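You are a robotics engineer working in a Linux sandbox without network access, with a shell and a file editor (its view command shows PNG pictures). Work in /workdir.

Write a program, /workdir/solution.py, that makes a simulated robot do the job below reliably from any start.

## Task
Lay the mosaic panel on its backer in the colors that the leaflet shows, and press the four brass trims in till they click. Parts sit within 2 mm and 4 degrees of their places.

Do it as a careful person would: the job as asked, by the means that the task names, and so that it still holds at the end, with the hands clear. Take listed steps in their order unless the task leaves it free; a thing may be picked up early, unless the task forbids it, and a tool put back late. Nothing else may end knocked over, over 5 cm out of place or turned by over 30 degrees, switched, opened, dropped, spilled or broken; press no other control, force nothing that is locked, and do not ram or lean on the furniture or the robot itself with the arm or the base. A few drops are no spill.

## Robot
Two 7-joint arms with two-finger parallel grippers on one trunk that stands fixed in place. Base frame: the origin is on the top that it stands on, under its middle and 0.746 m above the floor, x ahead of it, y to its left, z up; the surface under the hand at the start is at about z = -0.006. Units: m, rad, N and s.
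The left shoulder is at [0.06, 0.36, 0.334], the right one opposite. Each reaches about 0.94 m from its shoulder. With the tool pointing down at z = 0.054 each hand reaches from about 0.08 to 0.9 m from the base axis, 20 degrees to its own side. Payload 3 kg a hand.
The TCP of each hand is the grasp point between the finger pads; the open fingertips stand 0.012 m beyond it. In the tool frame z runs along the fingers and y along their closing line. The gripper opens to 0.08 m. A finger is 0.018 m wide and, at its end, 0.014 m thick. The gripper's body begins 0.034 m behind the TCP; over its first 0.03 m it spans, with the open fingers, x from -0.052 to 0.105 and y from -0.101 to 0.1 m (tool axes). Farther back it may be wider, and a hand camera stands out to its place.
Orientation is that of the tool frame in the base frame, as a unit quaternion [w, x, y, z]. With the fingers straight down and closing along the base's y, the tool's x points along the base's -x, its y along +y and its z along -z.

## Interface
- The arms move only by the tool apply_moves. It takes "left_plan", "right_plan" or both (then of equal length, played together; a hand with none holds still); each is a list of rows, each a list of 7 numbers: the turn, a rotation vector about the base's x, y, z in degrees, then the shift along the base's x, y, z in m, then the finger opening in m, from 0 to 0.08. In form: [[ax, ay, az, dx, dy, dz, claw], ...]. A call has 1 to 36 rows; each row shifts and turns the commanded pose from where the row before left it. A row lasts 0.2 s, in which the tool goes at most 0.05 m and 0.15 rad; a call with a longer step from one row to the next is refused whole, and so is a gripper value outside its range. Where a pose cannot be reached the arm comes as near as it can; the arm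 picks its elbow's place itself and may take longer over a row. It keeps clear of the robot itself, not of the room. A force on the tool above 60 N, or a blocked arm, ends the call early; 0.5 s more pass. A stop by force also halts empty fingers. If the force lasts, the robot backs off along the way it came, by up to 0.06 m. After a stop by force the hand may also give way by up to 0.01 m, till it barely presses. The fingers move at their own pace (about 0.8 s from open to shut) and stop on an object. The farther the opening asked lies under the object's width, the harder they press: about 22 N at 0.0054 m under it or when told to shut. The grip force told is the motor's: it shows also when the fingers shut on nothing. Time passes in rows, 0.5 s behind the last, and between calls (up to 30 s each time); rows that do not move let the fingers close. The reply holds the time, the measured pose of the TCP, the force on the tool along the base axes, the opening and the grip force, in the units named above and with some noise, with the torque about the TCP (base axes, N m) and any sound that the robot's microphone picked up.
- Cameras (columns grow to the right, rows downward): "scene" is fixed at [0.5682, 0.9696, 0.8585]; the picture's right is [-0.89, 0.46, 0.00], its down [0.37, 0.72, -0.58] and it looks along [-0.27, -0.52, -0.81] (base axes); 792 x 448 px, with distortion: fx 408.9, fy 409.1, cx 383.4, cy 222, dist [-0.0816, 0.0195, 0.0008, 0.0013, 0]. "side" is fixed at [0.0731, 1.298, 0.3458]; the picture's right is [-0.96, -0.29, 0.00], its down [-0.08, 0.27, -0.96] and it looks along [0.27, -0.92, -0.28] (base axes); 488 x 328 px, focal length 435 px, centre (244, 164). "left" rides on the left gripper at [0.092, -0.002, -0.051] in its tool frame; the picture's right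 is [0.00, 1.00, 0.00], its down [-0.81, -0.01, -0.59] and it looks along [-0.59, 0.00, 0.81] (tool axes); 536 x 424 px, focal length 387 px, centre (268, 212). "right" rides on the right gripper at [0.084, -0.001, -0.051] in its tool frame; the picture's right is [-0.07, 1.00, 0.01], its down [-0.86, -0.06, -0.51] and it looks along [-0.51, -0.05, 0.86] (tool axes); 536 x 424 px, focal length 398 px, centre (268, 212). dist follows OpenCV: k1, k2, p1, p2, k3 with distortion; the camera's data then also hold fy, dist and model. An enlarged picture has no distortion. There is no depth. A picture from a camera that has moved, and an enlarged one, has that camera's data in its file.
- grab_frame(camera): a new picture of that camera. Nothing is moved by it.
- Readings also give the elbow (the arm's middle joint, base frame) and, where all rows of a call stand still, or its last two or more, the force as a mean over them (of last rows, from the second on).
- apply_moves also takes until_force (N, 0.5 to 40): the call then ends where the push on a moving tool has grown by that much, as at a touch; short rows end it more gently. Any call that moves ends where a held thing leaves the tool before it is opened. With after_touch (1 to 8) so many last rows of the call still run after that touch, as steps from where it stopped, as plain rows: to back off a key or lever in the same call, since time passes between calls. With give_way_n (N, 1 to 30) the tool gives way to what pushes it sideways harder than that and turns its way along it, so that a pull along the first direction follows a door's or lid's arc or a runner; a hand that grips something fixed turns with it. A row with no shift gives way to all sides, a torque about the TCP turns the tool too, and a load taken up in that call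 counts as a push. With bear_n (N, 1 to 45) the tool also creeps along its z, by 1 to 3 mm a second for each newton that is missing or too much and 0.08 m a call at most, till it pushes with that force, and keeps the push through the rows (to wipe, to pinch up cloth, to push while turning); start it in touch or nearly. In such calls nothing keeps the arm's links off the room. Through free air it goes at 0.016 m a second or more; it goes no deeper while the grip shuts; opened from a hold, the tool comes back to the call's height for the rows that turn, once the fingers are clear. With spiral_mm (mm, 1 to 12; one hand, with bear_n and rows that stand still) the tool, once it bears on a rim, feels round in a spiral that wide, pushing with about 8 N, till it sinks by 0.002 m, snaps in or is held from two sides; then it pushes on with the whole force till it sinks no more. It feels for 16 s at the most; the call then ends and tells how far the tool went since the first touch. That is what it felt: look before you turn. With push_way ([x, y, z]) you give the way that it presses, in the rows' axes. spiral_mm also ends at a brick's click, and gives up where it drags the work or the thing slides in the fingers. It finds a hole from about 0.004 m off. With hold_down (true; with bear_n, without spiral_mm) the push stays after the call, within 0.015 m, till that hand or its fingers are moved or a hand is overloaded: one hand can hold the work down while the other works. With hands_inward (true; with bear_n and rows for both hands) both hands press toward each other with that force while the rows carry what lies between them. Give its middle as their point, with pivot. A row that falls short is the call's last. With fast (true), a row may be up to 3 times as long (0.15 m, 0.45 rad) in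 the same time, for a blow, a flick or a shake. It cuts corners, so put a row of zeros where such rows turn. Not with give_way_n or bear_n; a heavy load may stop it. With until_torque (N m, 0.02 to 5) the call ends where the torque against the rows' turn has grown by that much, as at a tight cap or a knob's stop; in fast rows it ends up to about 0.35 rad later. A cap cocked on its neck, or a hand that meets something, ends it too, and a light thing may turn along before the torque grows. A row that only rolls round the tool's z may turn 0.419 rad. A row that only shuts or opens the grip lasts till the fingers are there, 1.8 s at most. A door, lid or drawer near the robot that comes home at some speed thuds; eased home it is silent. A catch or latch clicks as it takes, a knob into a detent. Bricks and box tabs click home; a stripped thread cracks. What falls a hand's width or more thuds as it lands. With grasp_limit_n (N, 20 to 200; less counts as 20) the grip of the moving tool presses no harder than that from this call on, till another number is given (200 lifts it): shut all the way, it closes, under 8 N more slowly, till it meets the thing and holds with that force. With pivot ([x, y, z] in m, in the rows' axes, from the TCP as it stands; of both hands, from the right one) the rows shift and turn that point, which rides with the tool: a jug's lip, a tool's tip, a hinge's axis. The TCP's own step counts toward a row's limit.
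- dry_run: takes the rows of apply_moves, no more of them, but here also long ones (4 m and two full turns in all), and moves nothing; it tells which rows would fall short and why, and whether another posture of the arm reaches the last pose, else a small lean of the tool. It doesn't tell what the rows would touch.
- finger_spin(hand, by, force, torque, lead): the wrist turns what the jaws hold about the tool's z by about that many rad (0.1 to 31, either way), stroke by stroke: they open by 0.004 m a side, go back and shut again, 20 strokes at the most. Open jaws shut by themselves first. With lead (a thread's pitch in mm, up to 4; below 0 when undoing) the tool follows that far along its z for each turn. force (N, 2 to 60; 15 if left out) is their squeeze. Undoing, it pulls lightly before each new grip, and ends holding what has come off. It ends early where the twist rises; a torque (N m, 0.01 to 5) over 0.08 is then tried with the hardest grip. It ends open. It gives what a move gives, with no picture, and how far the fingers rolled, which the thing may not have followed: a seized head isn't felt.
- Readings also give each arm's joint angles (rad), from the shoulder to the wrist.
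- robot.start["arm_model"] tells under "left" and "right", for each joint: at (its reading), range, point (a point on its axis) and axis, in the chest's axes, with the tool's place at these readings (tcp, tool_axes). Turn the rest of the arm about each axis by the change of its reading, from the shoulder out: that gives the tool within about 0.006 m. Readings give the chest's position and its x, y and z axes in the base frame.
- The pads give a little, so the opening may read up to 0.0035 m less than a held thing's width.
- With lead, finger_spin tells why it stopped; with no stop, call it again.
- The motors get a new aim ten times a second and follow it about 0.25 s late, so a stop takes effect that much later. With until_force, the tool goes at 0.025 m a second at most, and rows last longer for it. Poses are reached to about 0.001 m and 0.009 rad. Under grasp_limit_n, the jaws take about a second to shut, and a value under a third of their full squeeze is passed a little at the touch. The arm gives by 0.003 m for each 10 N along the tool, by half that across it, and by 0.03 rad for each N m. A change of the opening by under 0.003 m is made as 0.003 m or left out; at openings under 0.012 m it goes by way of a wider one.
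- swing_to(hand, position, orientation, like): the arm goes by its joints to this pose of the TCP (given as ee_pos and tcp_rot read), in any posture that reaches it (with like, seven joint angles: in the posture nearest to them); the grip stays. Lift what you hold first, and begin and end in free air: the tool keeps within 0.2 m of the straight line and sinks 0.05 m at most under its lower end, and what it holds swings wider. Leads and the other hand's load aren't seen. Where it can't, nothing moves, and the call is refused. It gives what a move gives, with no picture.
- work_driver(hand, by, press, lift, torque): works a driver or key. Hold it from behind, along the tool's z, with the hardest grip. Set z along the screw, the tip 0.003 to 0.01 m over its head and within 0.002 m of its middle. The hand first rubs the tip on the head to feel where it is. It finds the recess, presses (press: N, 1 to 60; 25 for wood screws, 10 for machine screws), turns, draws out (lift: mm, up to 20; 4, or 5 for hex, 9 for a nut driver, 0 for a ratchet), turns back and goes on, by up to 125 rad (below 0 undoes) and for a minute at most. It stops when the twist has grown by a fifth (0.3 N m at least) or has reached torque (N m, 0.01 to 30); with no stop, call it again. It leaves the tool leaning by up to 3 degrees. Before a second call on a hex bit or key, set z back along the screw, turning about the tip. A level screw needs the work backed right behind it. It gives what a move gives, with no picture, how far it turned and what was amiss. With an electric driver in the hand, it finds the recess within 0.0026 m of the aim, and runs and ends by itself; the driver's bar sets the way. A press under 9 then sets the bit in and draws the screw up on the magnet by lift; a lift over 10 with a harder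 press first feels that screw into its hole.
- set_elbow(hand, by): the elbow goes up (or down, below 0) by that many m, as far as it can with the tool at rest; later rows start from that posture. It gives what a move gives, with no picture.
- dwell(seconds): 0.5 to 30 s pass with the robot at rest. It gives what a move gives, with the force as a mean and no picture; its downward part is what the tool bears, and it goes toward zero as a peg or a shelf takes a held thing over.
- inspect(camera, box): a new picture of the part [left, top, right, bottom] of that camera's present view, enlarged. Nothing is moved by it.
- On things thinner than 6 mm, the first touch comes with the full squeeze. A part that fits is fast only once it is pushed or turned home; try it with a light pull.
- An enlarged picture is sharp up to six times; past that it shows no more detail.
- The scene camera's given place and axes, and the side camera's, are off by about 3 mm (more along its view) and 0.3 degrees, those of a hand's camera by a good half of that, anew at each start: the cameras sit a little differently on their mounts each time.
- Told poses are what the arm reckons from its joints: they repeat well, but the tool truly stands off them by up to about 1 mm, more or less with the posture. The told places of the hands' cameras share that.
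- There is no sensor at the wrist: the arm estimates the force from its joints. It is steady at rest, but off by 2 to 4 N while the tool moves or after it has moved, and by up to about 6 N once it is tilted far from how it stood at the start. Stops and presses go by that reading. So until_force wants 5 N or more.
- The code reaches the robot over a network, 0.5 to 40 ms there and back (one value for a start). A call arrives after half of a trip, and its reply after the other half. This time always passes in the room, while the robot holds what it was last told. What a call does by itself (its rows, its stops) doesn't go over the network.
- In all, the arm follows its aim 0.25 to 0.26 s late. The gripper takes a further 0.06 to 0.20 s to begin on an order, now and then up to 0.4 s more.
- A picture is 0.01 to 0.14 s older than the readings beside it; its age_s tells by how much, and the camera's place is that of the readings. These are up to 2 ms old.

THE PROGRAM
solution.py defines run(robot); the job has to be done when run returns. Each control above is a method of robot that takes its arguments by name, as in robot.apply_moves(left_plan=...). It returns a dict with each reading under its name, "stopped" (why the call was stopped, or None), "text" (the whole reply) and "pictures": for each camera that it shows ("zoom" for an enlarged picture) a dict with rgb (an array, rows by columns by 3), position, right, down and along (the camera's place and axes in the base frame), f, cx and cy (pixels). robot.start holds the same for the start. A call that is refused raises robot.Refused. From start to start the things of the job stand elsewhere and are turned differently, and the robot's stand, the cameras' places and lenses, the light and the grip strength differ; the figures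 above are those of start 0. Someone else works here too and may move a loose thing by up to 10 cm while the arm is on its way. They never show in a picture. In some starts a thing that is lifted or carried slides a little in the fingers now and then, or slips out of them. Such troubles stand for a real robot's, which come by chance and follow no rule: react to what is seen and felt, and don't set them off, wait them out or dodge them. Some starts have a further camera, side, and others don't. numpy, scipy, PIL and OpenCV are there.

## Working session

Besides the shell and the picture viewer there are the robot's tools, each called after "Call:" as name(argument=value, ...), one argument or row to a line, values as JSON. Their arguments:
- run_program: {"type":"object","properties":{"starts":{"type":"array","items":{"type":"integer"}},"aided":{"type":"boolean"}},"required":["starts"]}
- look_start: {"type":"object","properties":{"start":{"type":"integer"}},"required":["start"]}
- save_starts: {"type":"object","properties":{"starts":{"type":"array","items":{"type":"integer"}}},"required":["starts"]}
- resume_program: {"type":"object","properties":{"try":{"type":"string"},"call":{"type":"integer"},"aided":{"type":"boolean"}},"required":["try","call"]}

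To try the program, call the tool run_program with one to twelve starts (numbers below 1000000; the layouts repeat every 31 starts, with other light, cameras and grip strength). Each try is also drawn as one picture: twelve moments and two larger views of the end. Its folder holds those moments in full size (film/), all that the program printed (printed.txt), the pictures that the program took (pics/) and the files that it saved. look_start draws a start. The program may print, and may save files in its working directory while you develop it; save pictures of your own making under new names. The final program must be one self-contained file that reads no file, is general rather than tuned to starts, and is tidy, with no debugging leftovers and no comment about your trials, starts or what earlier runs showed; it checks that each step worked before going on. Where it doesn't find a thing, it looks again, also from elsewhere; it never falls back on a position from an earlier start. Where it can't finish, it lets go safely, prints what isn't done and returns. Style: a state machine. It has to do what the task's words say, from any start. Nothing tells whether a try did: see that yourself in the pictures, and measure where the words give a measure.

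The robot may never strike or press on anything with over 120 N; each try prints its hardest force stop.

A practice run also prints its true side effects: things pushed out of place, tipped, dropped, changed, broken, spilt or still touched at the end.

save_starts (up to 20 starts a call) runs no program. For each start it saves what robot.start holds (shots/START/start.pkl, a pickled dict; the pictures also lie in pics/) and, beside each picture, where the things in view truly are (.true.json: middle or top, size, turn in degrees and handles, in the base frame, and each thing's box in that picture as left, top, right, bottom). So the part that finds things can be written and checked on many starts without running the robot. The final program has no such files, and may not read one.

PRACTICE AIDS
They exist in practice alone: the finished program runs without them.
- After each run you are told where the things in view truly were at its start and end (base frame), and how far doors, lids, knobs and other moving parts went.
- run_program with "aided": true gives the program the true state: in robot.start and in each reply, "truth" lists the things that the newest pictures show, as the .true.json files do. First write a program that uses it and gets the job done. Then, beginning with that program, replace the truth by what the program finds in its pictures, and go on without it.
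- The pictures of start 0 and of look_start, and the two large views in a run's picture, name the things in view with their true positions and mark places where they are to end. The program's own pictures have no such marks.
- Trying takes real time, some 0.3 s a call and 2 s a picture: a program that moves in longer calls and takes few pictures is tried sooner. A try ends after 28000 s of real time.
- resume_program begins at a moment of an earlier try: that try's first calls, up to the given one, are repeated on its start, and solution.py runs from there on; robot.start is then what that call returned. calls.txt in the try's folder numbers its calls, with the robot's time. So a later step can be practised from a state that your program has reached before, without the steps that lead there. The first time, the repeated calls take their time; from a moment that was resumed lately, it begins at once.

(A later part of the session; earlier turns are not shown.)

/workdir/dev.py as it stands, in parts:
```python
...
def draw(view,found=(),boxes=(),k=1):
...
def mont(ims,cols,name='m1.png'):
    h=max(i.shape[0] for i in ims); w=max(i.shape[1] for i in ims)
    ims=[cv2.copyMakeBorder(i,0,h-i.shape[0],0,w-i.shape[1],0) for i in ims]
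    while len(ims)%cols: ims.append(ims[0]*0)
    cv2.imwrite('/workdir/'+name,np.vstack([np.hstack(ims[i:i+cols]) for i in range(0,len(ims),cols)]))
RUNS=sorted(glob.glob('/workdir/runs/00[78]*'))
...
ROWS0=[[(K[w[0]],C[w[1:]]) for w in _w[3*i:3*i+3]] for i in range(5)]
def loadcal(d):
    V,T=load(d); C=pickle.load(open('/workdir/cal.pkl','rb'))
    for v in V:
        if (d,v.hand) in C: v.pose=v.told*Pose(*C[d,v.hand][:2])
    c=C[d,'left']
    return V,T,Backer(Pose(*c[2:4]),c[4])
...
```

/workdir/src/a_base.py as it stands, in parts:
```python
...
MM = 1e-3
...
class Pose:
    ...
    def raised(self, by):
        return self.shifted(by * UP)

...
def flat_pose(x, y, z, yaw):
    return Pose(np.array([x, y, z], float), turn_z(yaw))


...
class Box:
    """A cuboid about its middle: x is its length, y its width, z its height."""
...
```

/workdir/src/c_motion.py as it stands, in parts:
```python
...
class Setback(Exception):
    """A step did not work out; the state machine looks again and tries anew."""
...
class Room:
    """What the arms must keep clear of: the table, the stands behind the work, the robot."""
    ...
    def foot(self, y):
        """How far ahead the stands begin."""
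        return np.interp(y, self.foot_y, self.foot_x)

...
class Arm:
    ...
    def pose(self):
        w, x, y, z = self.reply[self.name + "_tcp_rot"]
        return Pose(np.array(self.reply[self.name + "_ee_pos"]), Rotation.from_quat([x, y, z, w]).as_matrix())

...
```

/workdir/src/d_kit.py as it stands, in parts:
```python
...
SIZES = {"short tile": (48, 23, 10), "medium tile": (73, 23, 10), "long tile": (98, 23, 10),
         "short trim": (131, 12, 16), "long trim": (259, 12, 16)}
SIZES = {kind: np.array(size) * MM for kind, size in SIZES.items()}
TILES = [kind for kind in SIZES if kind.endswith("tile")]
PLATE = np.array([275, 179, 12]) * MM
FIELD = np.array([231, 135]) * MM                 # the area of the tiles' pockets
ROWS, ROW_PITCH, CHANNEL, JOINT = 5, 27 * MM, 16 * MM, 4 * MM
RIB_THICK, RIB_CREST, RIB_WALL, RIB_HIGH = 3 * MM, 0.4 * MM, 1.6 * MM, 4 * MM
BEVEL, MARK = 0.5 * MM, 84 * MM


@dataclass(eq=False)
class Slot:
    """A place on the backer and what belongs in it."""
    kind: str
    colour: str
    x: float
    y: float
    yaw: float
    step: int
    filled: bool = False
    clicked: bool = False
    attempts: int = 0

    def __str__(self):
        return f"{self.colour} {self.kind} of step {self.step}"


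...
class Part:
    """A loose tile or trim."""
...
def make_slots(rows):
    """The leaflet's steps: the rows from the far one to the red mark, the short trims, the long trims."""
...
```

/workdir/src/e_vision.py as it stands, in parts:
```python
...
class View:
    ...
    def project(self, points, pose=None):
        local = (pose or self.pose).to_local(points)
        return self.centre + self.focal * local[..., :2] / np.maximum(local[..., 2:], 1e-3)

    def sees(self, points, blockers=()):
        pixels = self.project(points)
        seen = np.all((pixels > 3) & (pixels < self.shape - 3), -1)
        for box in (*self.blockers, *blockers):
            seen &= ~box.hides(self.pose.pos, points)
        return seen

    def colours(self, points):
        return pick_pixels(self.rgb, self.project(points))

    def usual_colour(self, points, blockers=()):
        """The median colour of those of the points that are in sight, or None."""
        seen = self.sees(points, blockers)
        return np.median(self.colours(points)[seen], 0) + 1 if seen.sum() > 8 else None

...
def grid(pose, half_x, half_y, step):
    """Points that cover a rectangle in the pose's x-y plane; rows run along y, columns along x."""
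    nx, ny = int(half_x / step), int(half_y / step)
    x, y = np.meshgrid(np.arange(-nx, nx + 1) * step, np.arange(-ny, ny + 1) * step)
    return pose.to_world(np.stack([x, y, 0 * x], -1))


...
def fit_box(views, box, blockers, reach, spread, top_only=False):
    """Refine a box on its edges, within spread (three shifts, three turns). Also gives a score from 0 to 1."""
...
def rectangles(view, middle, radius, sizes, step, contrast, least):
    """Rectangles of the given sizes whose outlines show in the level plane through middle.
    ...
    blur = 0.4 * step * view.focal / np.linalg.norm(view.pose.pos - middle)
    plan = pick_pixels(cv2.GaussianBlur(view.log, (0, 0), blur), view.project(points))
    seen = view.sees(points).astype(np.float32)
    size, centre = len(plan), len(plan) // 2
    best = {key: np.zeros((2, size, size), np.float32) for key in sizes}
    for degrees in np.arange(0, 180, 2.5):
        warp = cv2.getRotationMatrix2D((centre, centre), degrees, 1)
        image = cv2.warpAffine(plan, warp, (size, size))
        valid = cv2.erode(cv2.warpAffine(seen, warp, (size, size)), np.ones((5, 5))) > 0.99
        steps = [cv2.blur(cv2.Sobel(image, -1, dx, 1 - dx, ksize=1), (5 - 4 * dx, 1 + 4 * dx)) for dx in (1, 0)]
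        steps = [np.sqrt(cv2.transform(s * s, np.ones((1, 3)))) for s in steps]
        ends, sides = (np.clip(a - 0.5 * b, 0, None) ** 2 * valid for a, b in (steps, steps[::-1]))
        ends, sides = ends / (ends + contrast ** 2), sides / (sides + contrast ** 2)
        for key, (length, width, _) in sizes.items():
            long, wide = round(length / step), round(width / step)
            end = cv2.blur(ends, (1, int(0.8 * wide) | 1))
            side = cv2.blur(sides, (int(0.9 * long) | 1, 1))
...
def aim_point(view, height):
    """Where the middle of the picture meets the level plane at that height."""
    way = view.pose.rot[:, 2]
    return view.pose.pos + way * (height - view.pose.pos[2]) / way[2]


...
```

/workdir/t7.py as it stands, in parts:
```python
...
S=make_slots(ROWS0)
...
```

View /workdir/m1.png

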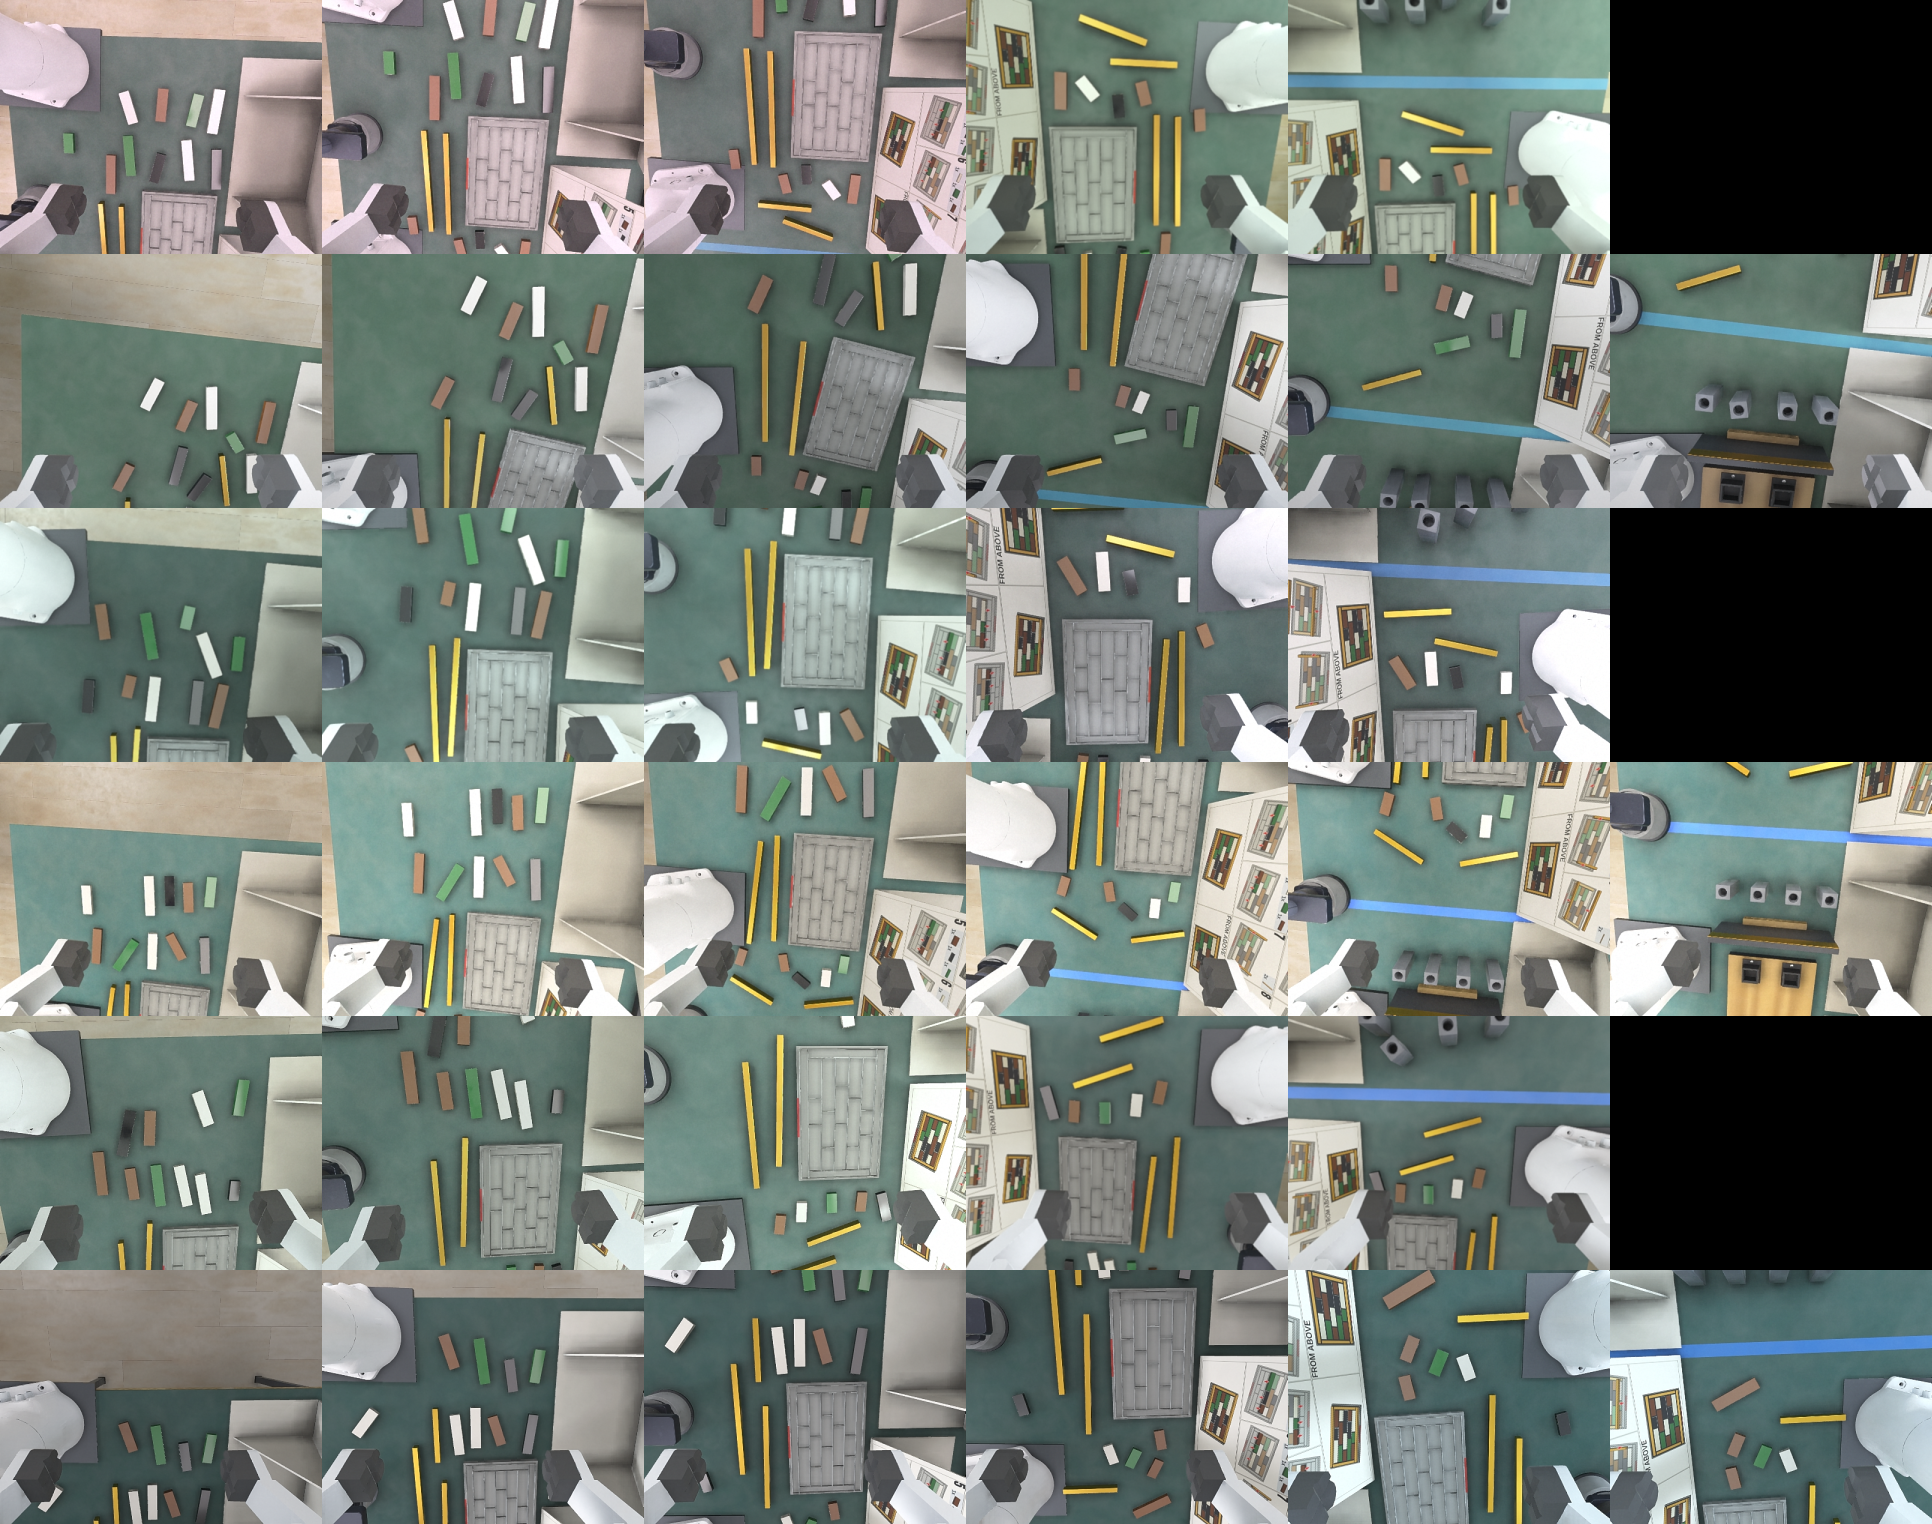

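```bash
cd /workdir && python -c "import cv2,scipy,sys,numpy;print(cv2.__version__,scipy.__version__,numpy.__version__,sys.version,hasattr(cv2,'approxPolyN'))"; nproc; cat > t14.py <<'E'
from dev import *
ims=[]
for d in RUNS:
    V,T,b=loadcal(d); S=[v for v in V if v.tag=='survey']; table=b.pose.pos[2]
    area=grid(flat_pose(0.3,b.pose.pos[1],table,0),0.14,0.45,0.01)
    face=grid(b.pose.raised(0.012),.1,.07,.005)
    mt=np.median([v.usual_colour(area,[b.box])/v.usual_colour(face) for v in S if v.sees(face).mean()>0.5],0)
    sizes={k:s*b.scale for k,s in SIZES.items()}; out={}
    for v in S:
        grey=v.usual_colour(area,[b.box])/mt
        for t in T[1:]:
            p=flat_pose(*t['centre'][:2],table+.01,np.radians(t['yaw'])); g=grid(p,0.015,0.006,0.002)
            if v.sees(grid(p,.03,.02,.01)).all(): out.setdefault(t['name'].split()[1],[]).append(v.usual_colour(g)/grey)
    print(d[-8:],mt)
    for k,c in out.items():
        c=np.array(c); f=np.c_[c[:,0]-c[:,1],c[:,1]-c[:,2],c.mean(1)]; print('  ',k,f.min(0).round(2),np.median(f,0).round(2),f.max(0).round(2))
    ims+=[draw(v) for v in V if v.tag=='leaf']
mont(ims,3)
E
python t14.py
```

```text
4.12.0 1.16.1 2.3.5 3.13.15 (main, Aug  5 2026, 12:25:43) [GCC 15.3.0] True
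2
7_start7 [0.5803 0.6661 0.6284]
   white [-0.12 -0.08  1.35] [-0.09  0.01  1.37] [0.06 0.03 1.48]
   green [-0.31  0.14  0.66] [-0.28  0.26  0.72] [-0.15  0.29  1.1 ]
   brown [0.2  0.06 0.75] [0.22 0.08 0.79] [0.25 0.1  0.84]
   black [-0.   -0.03  0.35] [ 0.   -0.02  0.46] [ 0.01 -0.01  0.94]
8_start0 [0.5861 0.7056 0.633 ]
   white [ 0.04 -0.01  1.41] [0.05 0.01 1.5 ] [0.06 0.02 1.67]
   brown [0.2  0.07 0.78] [0.22 0.1  0.8 ] [0.24 0.11 0.87]
   black [ 0.   -0.03  0.46] [ 0.03 -0.02  0.7 ] [ 0.03 -0.01  0.81]
   green [-0.21  0.12  0.81] [-0.17  0.17  0.88] [-0.13  0.2   1.12]
_start10 [0.5642 0.662  0.6295]
   white [-0.01 -0.06  1.42] [0.05 0.02 1.52] [0.11 0.03 1.63]
   brown [0.17 0.1  0.76] [0.19 0.13 0.79] [0.23 0.18 0.87]
   green [-0.35  0.17  0.65] [-0.3   0.27  0.69] [-0.19  0.29  1.01]
   black [-0.01 -0.06  0.42] [-0.   -0.01  0.55] [ 0.02 -0.01  1.26]
8_start2 [0.6105 0.7944 0.7595]
   white [-0.03 -0.07  1.33] [-0.01 -0.02  1.41] [0.03 0.02 1.47]
   brown [0.2  0.13 0.75] [0.22 0.14 0.81] [0.23 0.16 0.83]
   green [-0.34  0.14  0.71] [-0.2   0.18  1.03] [-0.16  0.28  1.05]
   black [-0.01 -0.03  0.38] [ 0.   -0.01  0.48] [0.03 0.   0.95]
8_start4 [0.6215 0.7517 0.7187]
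   white [-0.04 -0.05  1.4 ] [-0.03 -0.    1.51] [0.01 0.05 1.55]
   brown [0.17 0.12 0.74] [0.2  0.13 0.79] [0.23 0.17 0.82]
   green [-0.33  0.21  0.72] [-0.3   0.24  0.77] [-0.26  0.25  0.82]
   black [-0.01 -0.04  0.31] [ 0.01 -0.03  0.92] [ 0.03 -0.01  1.  ]
8_start9 [0.4943 0.6197 0.5986]
   white [0.03 0.01 1.36] [0.04 0.03 1.59] [0.07 0.04 1.67]
   brown [0.21 0.09 0.77] [0.22 0.1  0.81] [0.25 0.13 0.83]
   black [ 0.   -0.04  0.48] [ 0.03 -0.02  0.83] [ 0.04 -0.01  0.93]
   green [-0.36  0.19  0.63] [-0.29  0.26  0.74] [-0.2   0.32  0.94]
```

View /workdir/m1.png

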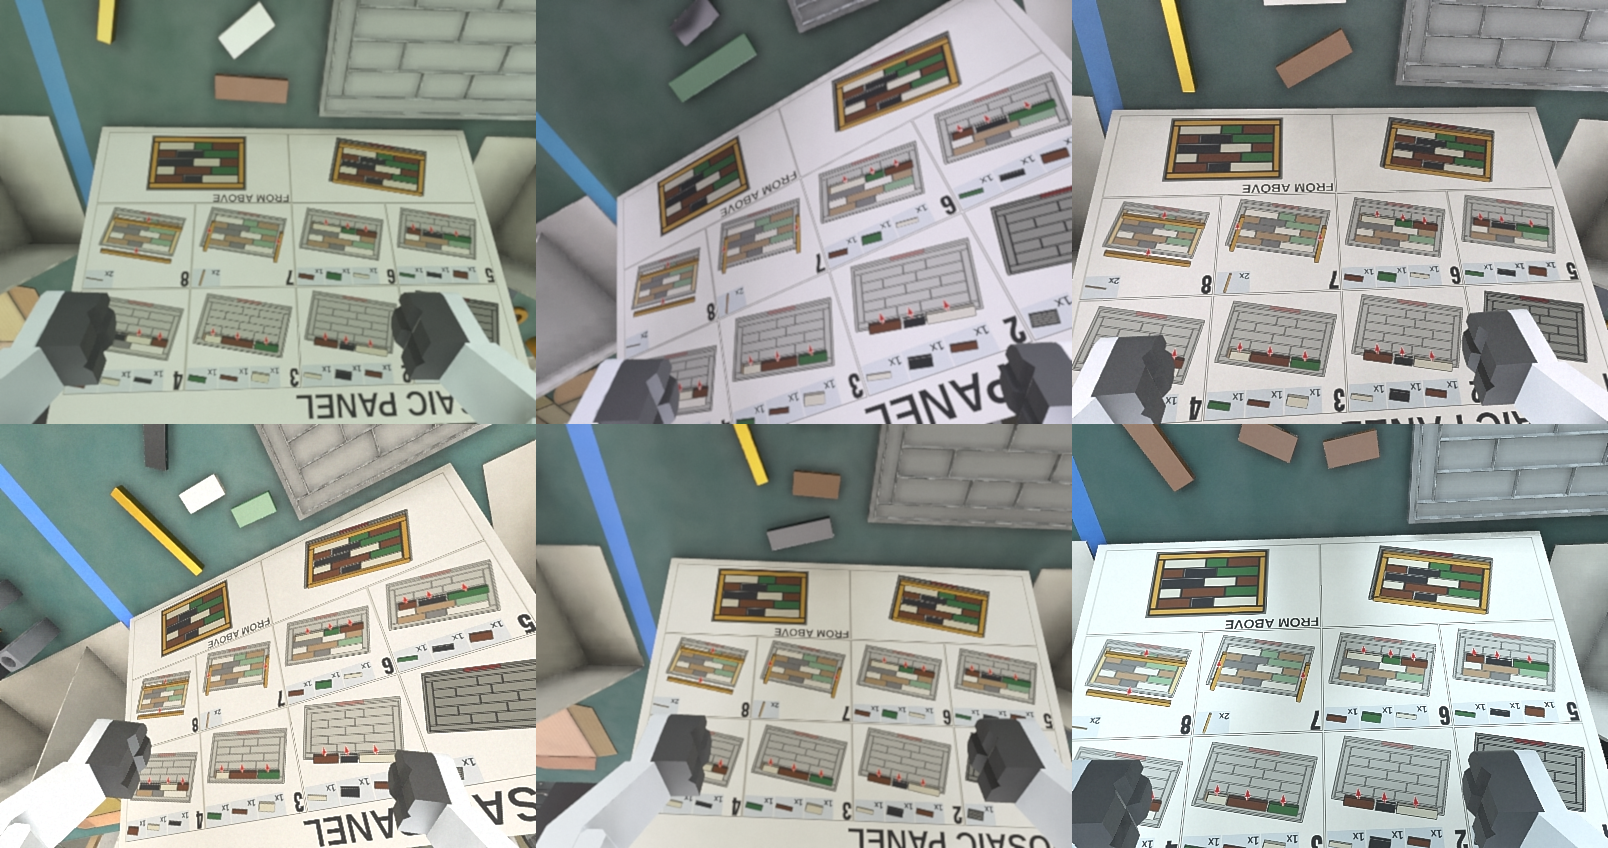

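```bash
cd /workdir && cat > src/f_find.py <<'E'
def find_stands(views, backer):
    """The line where the mat ends at the feet of the stands, as arrays of y and x."""
    step, (x, y, table) = 3 * MM, backer.pose.pos
    points = grid(flat_pose(x + 0.14, y, table, 0), 0.16, 0.54, step)
    feet = []
    for view in views:
        shade = np.log((view.colours(points) + 1) / mat_colour(view, backer))
        other = (shade[..., 0] - shade[..., 1] > 0.12) | (np.abs(shade[..., 1]) > 0.5)
        seen = view.sees(points, [backer.box])
        stand = ndimage.binary_opening(other & seen, np.ones((16, 16)))
        first = stand.argmax(1)
        before = np.arange(len(first)), np.maximum(first - 2, 0)
        feet.append(np.where((first > 2) & view.sees(points[before]), points[0, first, 0], np.nan))
    feet = np.array(feet)
    known = np.isfinite(feet).any(0)
    if known.sum() < 30:
        raise Setback("the leaflet stands were not seen")
    foot_y, foot_x = points[known, 0, 1], np.nanmedian(feet[:, known], 0)
    slope = np.median((foot_x[25:] - foot_x[:-25]) / (foot_y[25:] - foot_y[:-25]))
    beyond = foot_x - slope * foot_y
    beyond = np.clip(ndimage.median_filter(beyond, 15), *np.median(beyond) + [-0.04, 0.04])
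    return foot_y, slope * foot_y + ndimage.minimum_filter(beyond, 25) - step


def mat_colour(view, backer):
    _, y, table = aim_point(view, backer.pose.pos[2])
    area = grid(flat_pose(backer.pose.pos[0] - 0.06, y, table, 0), 0.14, 0.25, 0.01).reshape(-1, 3)
    colour = view.usual_colour(area[np.abs(area[:, 1] - backer.pose.pos[1]) < 0.47], [backer.box])
    if colour is None:
        raise Setback("the mat is out of sight")
    return colour


def colour_gap(tint, pattern):
    """How unlike two colours are. Lightness counts little, as gloss changes it."""
    red, green, blue = np.subtract(tint, pattern)
    return float(np.linalg.norm([red - green, green - blue, (red + green + blue) / 10]))


def top_colour(view, box):
    return view.usual_colour(grid(box.pose * flat_pose(0, 0, box.size[2] / 2, 0), *box.size[:2] * 0.35, 2 * MM))


def find_parts(view, sizes, floor, grey, wanted):
    """The parts that a view shows lying at the height floor, where wanted(box) allows them."""
    parts = []
    for score, kind, pose in rectangles(view, aim_point(view, floor + PLATE[2]), 0.33, sizes, 2 * MM, 0.12, 0.5):
        box = Box(flat_pose(*pose.pos[:2], floor + sizes[kind][2] / 2, pose.yaw), sizes[kind])
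        if wanted(box) and all(box.gap(part.box) > -4 * MM for part in parts):
            box, fit = fit_box([view], box, [], 4 * MM, (5 * MM, 5 * MM, 1e-5, 1e-4, 1e-4, 0.1))
            colour = top_colour(view, box)
            if fit > 0.6 and colour is not None:
                parts.append(Part(kind, box, colour / grey, score + fit))
    return parts


def merge_parts(sightings, slots):
    """One part for each of the slots that it can fill, out of sightings that may repeat or contradict each other."""
    parts = []
    for part in sorted(sightings, key=lambda part: -part.score):
        same = next((other for other in parts if part.box.gap(other.box) < -4 * MM), None)
        if same is None:
            parts.append(part)
        elif same.kind == part.kind:
            same.tint = min(same.tint, part.tint, key=sum)
    cost = np.array([[colour_gap(part.tint, TINTS[slot.colour]) - 0.2 * part.score if part.kind == slot.kind else 9
                      for slot in slots] for part in parts]).reshape(len(parts), len(slots))
    pairs = [(i, j) for i, j in zip(*linear_sum_assignment(np.minimum(cost, 0))) if cost[i, j] < 0]
    return [replace(parts[i], colour=slots[j].colour) for i, j in pairs]


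def brass_frames(rgb, gap):
    """The corners, clockwise, of the closed brass frames in a picture; gaps of so many pixels are bridged."""
    rgb = cv2.GaussianBlur(rgb.astype(np.float32), (0, 0), 0.7)
    rgb /= np.percentile(rgb, 97, (0, 1))
    brass = (rgb[..., :2].min(2) - rgb[..., 2] > 0.24 * rgb.max(2) + 0.02).astype(np.uint8)
    brass = cv2.morphologyEx(brass, cv2.MORPH_CLOSE, np.ones((gap, gap)))
    frames = []
    for contour in cv2.findContours(brass, cv2.RETR_EXTERNAL, cv2.CHAIN_APPROX_SIMPLE)[0]:
        hull = cv2.convexHull(contour)
        if cv2.contourArea(contour) > max(0.85 * cv2.contourArea(hull), (8 * gap) ** 2):
            corners = cv2.approxPolyN(hull, 4).reshape(4, 2).astype(np.float32)
            frames.append(corners if cv2.contourArea(corners, True) > 0 else corners[::-1])
    return frames


def read_figure(rgb, corners):
    """The rows of (kind, colour) in the leaflet's figure of the finished panel, or None if it is unclear."""
    margin, half = 30, (FIELD / 2 + (CHANNEL + SIZES["long trim"][1]) / 2) / MM
    middle = half + margin
    upright = np.float32(middle + half * [[-1, -1], [1, -1], [1, 1], [-1, 1]])
    turned = [cv2.warpPerspective(rgb, cv2.getPerspectiveTransform(np.roll(corners, k, 0), upright),
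                                  (2 * middle).astype(int)).astype(float) for k in range(4)]

    def patch(figure, left, top, right, bottom):
        (left, top), (right, bottom) = np.round(middle + [[left, top], [right, bottom]]).astype(int)
        return figure[top:bottom, left:right]

    def mark(figure):
        strip = patch(figure, -25, half[1], 25, half[1] + 18).mean(1) + 10
        return np.max(strip[:, 0] * strip[:, 2] / strip[:, 1] ** 2)

    figure = max(turned, key=mark)
    figure /= np.percentile(figure, 80, (0, 1))
    layouts = [kinds for count in (3, 4) for kinds in itertools.product(TILES, repeat=count)
               if abs(sum(SIZES[kind][0] + JOINT for kind in kinds) - FIELD[0]) < MM]

    def reading(number, kinds):
        row, worst, y = [], 0.0, (number - ROWS // 2) * ROW_PITCH / MM
        joints = (np.cumsum([0] + [SIZES[kind][0] + JOINT for kind in kinds]) - FIELD[0] / 2) / MM
        for kind, (left, right) in zip(kinds, itertools.pairwise(joints)):
            inks = np.median(patch(figure, left + 9, y - 4, right - 9, y + 4), 0)
            gap, colour = min((max(colour_gap(ink, INKS[colour]) for ink in inks), colour) for colour in INKS)
            row.append((kind, colour))
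            worst = max(worst, gap)
        return worst, row

    gaps, rows = zip(*(min(reading(number, kinds) for kinds in layouts) for number in range(ROWS)))
    DBG.append((figure, gaps, rows, sorted(map(mark, turned))))
    return list(rows) if max(gaps) < 0.16 else None


E
python - <<'E'
import re
p='/workdir/src/d_kit.py'; s=open(p).read()
s=s.replace('''    kind: str
    colour: str
    box: Box
''','''    kind: str
    box: Box
    tint: np.ndarray
    score: float
    colour: str = ""
''')
s=s.replace('''BEVEL, MARK = 0.5 * MM, 84 * MM
''','''BEVEL, MARK = 0.5 * MM, 84 * MM

# Red, green and blue of the parts as shares of the backer's grey, and of the leaflet's inks as shares of its paper.
TINTS = {"white": (1.5, 1.5, 1.5), "black": (0.6, 0.6, 0.62), "brown": (0.97, 0.76, 0.65),
         "green": (0.7, 0.95, 0.73), "brass": (1.5, 1.25, 0.6)}
INKS = {"white": (0.92, 0.91, 0.86), "black": (0.22, 0.22, 0.23), "brown": (0.46, 0.28, 0.2),
        "green": (0.23, 0.43, 0.23)}
''')
open(p,'w').write(s)
E
cat > t15.py <<'E'
from dev import *
import dev; dev.DBG=DBG=[]
ims=[];figs=[]
for d in RUNS:
    V,T,b=loadcal(d); S=[v for v in V if v.tag=='survey' and abs(aim_point(v,0)[1]-b.pose.pos[1])<0.55]; table=b.pose.pos[2]
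    fy,fx=find_stands(S,b)
    for v in S[:5]:
        im=draw(v); cv2.polylines(im,[v.project(np.c_[fx,fy,0*fx+table]).astype(np.int32)],False,(0,0,255),2); ims.append(cv2.resize(im,None,fx=.6,fy=.6,interpolation=cv2.INTER_AREA))
    for v in V:
        if v.tag=='calib': continue
        for c in brass_frames(v.rgb,5):
            r=read_figure(v.rgb,c); f,g,rows,m=DBG[-1]; print(d[-7:],v.tag,int(cv2.contourArea(c)),list(rows)==ROWS0,round(max(g),2),np.round(m[2:],2)); figs.append(cv2.resize(np.clip(f[...,::-1]*230,0,255).astype(np.uint8),None,fx=.6,fy=.6))
mont(ims,5); mont(figs,9,'m2.png')
E
python t15.py
```

```text
_start7 survey 1859 False 0.25 [0.98 1.02]
_start7 survey 2014 False 0.29 [0.98 1.02]
_start7 survey 2734 True 0.1 [1.13 1.14]
_start7 survey 2134 False 0.18 [0.98 1.01]
_start7 survey 2328 False 0.22 [0.99 1.02]
_start7 survey 2208 False 0.19 [0.75 1.02]
_start7 survey 2220 False 0.23 [0.75 1.02]
_start7 survey 4911 True 0.08 [0.89 1.  ]
_start7 survey 1841 False 0.17 [0.76 1.03]
_start7 leaf 3517 True 0.07 [0.88 1.01]
_start7 leaf 4508 True 0.07 [0.89 1.  ]
_start0 survey 2101 False 0.3 [0.8  1.02]
_start0 survey 2265 False 0.61 [0.77 1.01]
_start0 survey 4792 True 0.06 [1.   1.02]
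_start0 survey 2337 False 0.33 [0.81 1.  ]
_start0 survey 1920 False 0.21 [0.78 1.  ]
_start0 survey 5136 True 0.07 [1.   1.01]
_start0 survey 2256 False 0.18 [0.99 1.02]
_start0 leaf 4274 False 0.21 [1.05 1.05]
_start0 leaf 5726 True 0.06 [1.06 1.07]
start10 survey 2340 False 0.23 [0.81 1.  ]
start10 survey 2364 False 0.27 [0.82 1.03]
start10 survey 3652 True 0.07 [0.92 1.01]
start10 survey 2769 False 0.33 [0.79 1.01]
start10 survey 2794 False 0.29 [0.81 1.02]
start10 survey 2334 False 0.28 [0.88 1.02]
start10 survey 2219 False 0.33 [0.86 1.02]
start10 survey 3970 True 0.09 [1.   1.01]
start10 survey 4592 True 0.08 [1.01 1.01]
start10 leaf 4642 True 0.07 [1.01 1.02]
start10 leaf 6179 True 0.07 [1.01 1.01]
_start2 survey 1978 False 0.41 [0.81 1.01]
_start2 survey 2048 False 0.4 [0.79 1.01]
_start2 survey 3473 True 0.06 [0.99 1.01]
_start2 survey 2076 False 0.32 [0.8 1. ]
_start2 survey 2327 False 0.28 [0.95 1.  ]
_start2 survey 3919 True 0.08 [0.98 1.  ]
_start2 leaf 3020 False 0.25 [0.98 1.  ]
_start2 leaf 4566 True 0.06 [0.99 1.02]
_start2 leaf 1795 False 0.35 [0.79 1.04]
_start4 survey 2130 False 0.23 [0.79 1.02]
_start4 survey 2204 False 0.29 [0.8  1.02]
_start4 survey 3896 True 0.06 [1.   1.02]
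_start4 survey 2637 False 0.29 [0.78 1.01]
_start4 survey 2750 False 0.24 [0.79 1.01]
_start4 survey 2901 True 0.1 [0.96 1.01]
_start4 survey 1888 False 0.33 [0.85 1.02]
_start4 survey 1984 False 0.34 [0.82 1.02]
_start4 survey 4754 True 0.11 [0.97 1.  ]
_start4 survey 3477 False 0.25 [0.96 1.  ]
_start4 leaf 3768 True 0.06 [0.97 1.01]
_start4 leaf 4551 True 0.08 [0.97 1.  ]
_start9 survey 1978 False 0.37 [0.83 1.02]
_start9 survey 2312 False 0.36 [0.8  1.03]
_start9 survey 3355 True 0.07 [1.   1.02]
_start9 survey 2311 False 0.26 [0.82 1.02]
_start9 survey 2704 False 0.27 [0.82 1.  ]
_start9 survey 1742 False 0.43 [0.86 1.  ]
_start9 survey 4237 True 0.06 [0.98 1.01]
_start9 survey 2462 False 0.25 [0.78 1.02]
_start9 survey 6735 True 0.07 [0.99 1.01]
_start9 leaf 5532 True 0.05 [0.98 1.02]
_start9 leaf 6582 True 0.06 [0.98 1.01]
```

View /workdir/m1.png

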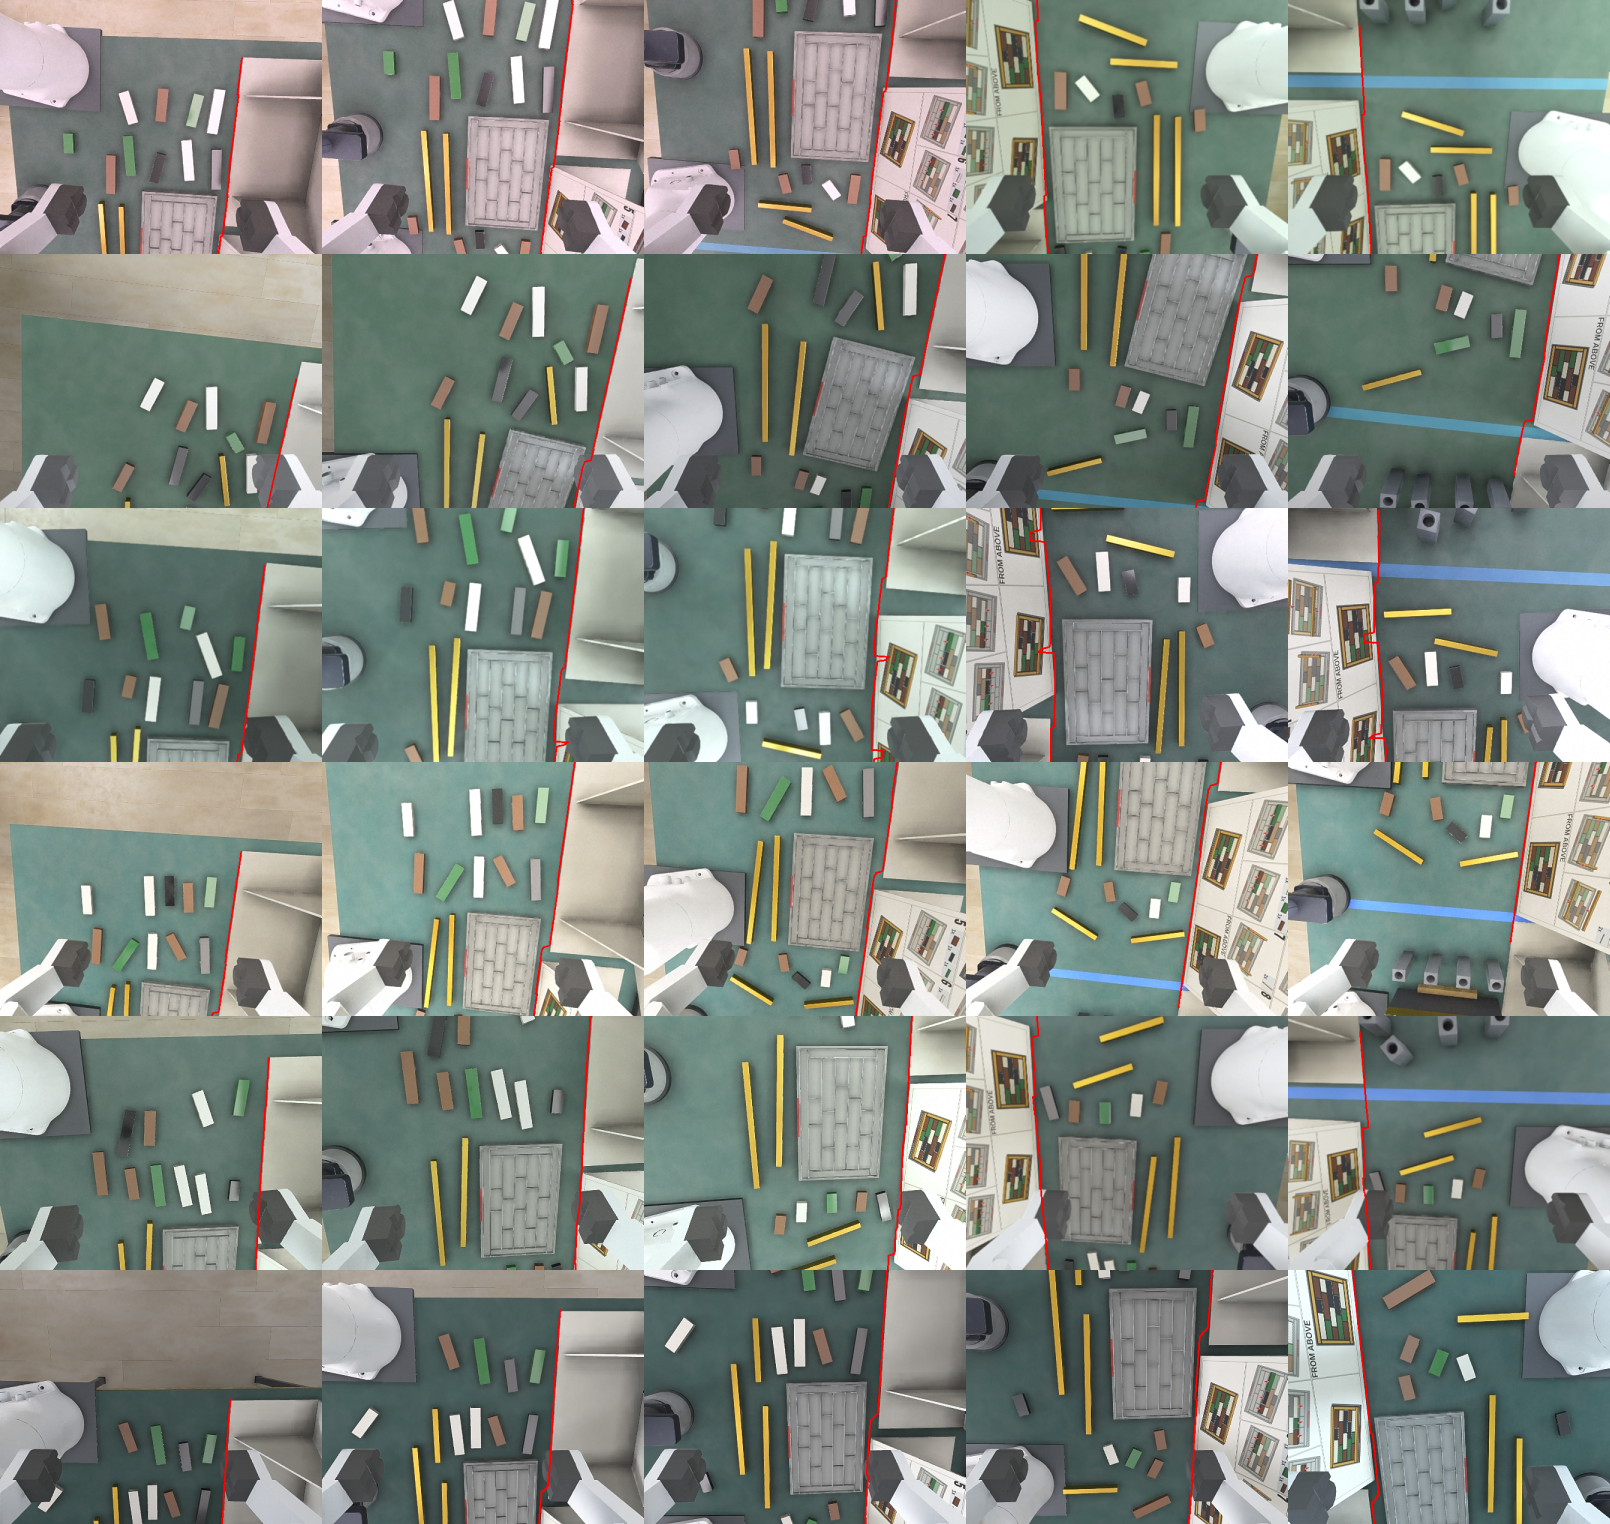

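View /workdir/m2.png

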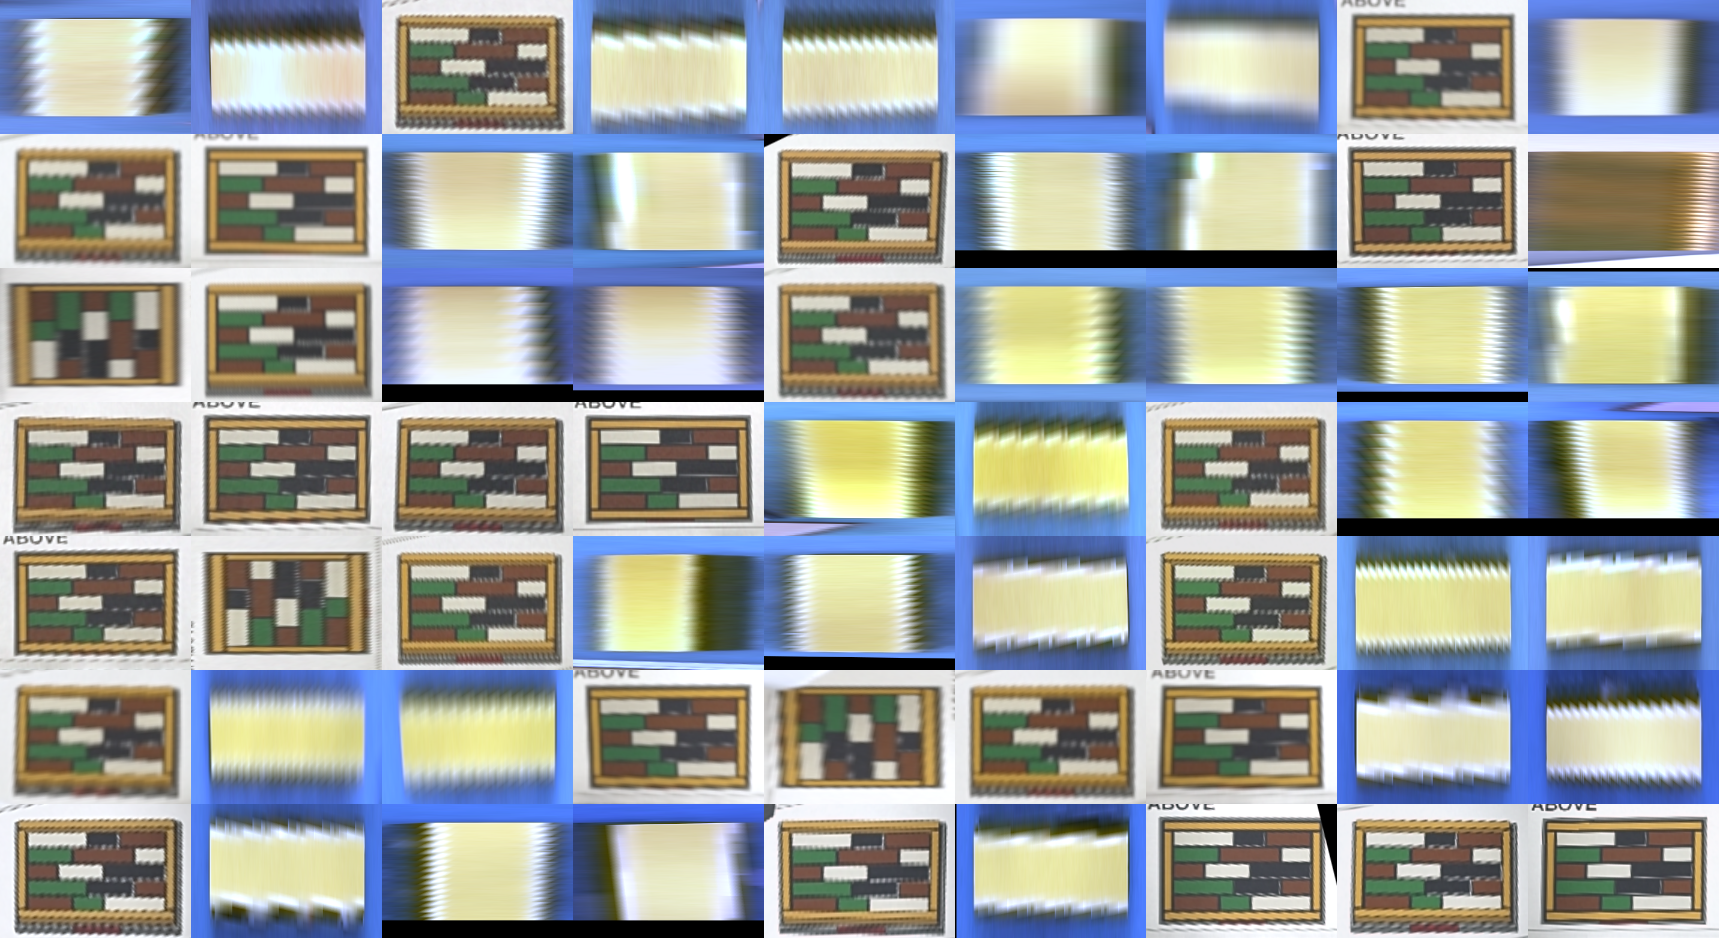

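```bash
cd /workdir && python - <<'E'
p='/workdir/src/f_find.py'; s=open(p).read()
s=s.replace("ndimage.binary_opening(other & seen, np.ones((16, 16)))","ndimage.binary_opening(ndimage.binary_fill_holes(other & seen), np.ones((16, 16)))")
s=s.replace('''def brass_frames(rgb, gap):
    """The corners, clockwise, of the closed brass frames in a picture; gaps of so many pixels are bridged."""
    rgb = cv2.GaussianBlur(rgb.astype(np.float32), (0, 0), 0.7)
    rgb /= np.percentile(rgb, 97, (0, 1))''','''def brass_frames(rgb):
    """The corners, clockwise, of the closed brass frames in a picture."""
    rgb = cv2.GaussianBlur(rgb, (0, 0), 0.7) / np.percentile(rgb, 97, (0, 1))''')
s=s.replace("np.ones((gap, gap))","np.ones((5, 5))")
s=s.replace("max(0.85 * cv2.contourArea(hull), (8 * gap) ** 2)","max(1500, 0.85 * cv2.contourArea(hull), 0.035 * cv2.arcLength(hull, True) ** 2)")
s=s.replace('''    turned = [cv2.warpPerspective(rgb, cv2.getPerspectiveTransform(np.roll(corners, k, 0), upright),
                                  (2 * middle).astype(int)).astype(float) for k in range(4)]
''','''    turned = np.array([cv2.warpPerspective(rgb, cv2.getPerspectiveTransform(np.roll(corners, k, 0), upright),
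                                           (2 * middle).astype(int)) for k in range(4)])
''')
s=s.replace('''        strip = patch(figure, -25, half[1], 25, half[1] + 18).mean(1) + 10
        return np.max(strip[:, 0] * strip[:, 2] / strip[:, 1] ** 2)

    figure = max(turned, key=mark)
    figure /= np.percentile(figure, 80, (0, 1))
''','''        red, green, blue = patch(figure, -25, half[1], 25, half[1] + 18).mean(1).T
        return np.max(red - green - np.abs(green - blue))

    figure = max(turned / np.percentile(turned[0], 80, (0, 1)), key=mark)
''')
s=s.replace("sorted(map(mark, turned))","sorted(map(mark, turned/ np.percentile(turned[0], 80, (0, 1))))")
open(p,'w').write(s)
E
python t15.py; cat > t16.py <<'E'
from dev import *
for d in RUNS:
    V,T,b=loadcal(d); S=[v for v in V if v.tag=='survey' and abs(aim_point(v,0)[1]-b.pose.pos[1])<0.55]; table=b.pose.pos[2]
    room=Room(); room.foot_y,room.foot_x=find_stands(S,b)
    face=grid(b.pose.raised(0.012),.1,.07,.005); v=max(S,key=lambda v:v.sees(face).sum()); mt=mat_colour(v,b)/v.usual_colour(face)
    sizes={k:s*b.scale for k,s in SIZES.items()}
    def wanted(box):
        c=box.corners(); return box.gap(b.box)>-0.004 and np.all(c[:,0]<room.foot(c[:,1])+0.01) and abs(box.pose.pos[1]-b.pose.pos[1])<0.5
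    t=time.time(); sg=[p for v in S for p in find_parts(v,sizes,table,mat_colour(v,b)/mt,wanted)]
    P=merge_parts(sg,make_slots(ROWS0)); print(d[-7:],len(sg),len(P),'%.1fs'%(time.time()-t))
    for p in P:
        if 'trim' in p.kind: print('   ',p.kind,p.tint.round(2),round(p.score,2),round(colour_gap(p.tint,TINTS['brass']),2)); continue
        t=min(T[1:],key=lambda t:np.linalg.norm(t['centre']-p.box.pose.pos)); e=np.linalg.norm((t['centre']-p.box.pose.pos)[:2])
        if e>0.002 or t['name']!=p.kind.replace(' ',' '+p.colour+' ') or p.score<1.6: print('   BAD',t['name'],p.kind,p.colour,e,p.score)
    print('   false',[(s.kind,round(s.score,2),s.box.pose.pos[:2].round(2).tolist()) for s in sg if not any(p.kind==s.kind and np.linalg.norm(p.box.pose.pos-s.box.pose.pos)<0.01 for p in P)])
E
python t16.py
```

```text
_start7 25 16 4.0s
    short trim [1.24 0.99 0.48] 1.89 0.16
    short trim [1.3  1.09 0.55] 1.86 0.12
   BAD short green tile short tile green 0.002329937717811878 1.7055316944289303
    long trim [1.41 1.16 0.6 ] 1.62 0.09
   BAD short black tile short tile black 0.0006570629630585477 1.5210536484035173
   false []
_start0 39 19 4.0s
    short trim [1.36 1.13 0.53] 1.91 0.07
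    short trim [1.16 0.92 0.42] 1.86 0.17
    long trim [1.36 1.05 0.48] 1.84 0.11
    long trim [1.5  1.18 0.55] 1.76 0.07
   BAD short black tile short tile black 0.0014464550041668963 1.531691158292873
   BAD long black tile long tile black 0.0011118274136567255 1.4873215763305343
   false []
start10 32 19 3.8s
    short trim [1.32 1.11 0.47] 1.88 0.06
    short trim [1.54 1.41 0.65] 1.84 0.17
    long trim [1.17 0.97 0.45] 1.82 0.16
    long trim [1.22 1.02 0.46] 1.8 0.12
   BAD medium black tile medium tile black 0.0012857123135115122 1.398765710393768
   false []
_start2 44 19 4.0s
    short trim [1.24 0.99 0.38] 1.89 0.08
    long trim [1.28 1.06 0.44] 1.88 0.07
    short trim [1.27 1.06 0.37] 1.88 0.09
    long trim [1.27 1.06 0.4 ] 1.85 0.07
   BAD long green tile long tile green 0.0016648067475296476 1.4587100074005306
   false []
_start4 29 17 3.7s
    long trim [1.28 1.08 0.49] 1.89 0.09
   BAD medium black tile medium tile black 0.002886774924161499 1.8768164452723965
    short trim [1.31 1.12 0.51] 1.87 0.08
    long trim [1.22 1.02 0.44] 1.85 0.11
   false []
_start9 45 19 4.5s
   BAD medium white tile medium tile white 0.0024272984071838457 1.9577684307780185
    short trim [1.35 1.05 0.37] 1.93 0.08
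    long trim [1.46 1.13 0.4 ] 1.93 0.12
    short trim [1.49 1.19 0.45] 1.92 0.1
    long trim [1.8  1.49 0.6 ] 1.9 0.25
   BAD short black tile short tile black 0.0023597193791942872 1.7392357629406279
   BAD medium green tile medium tile green 0.001550259036744736 1.579762099590187
   false []Traceback (most recent call last):
  File "/workdir/t15.py", line 11, in <module>
    for c in brass_frames(v.rgb,5):
             ~~~~~~~~~~~~^^^^^^^^^
TypeError: brass_frames() takes 1 positional argument but 2 were given
```

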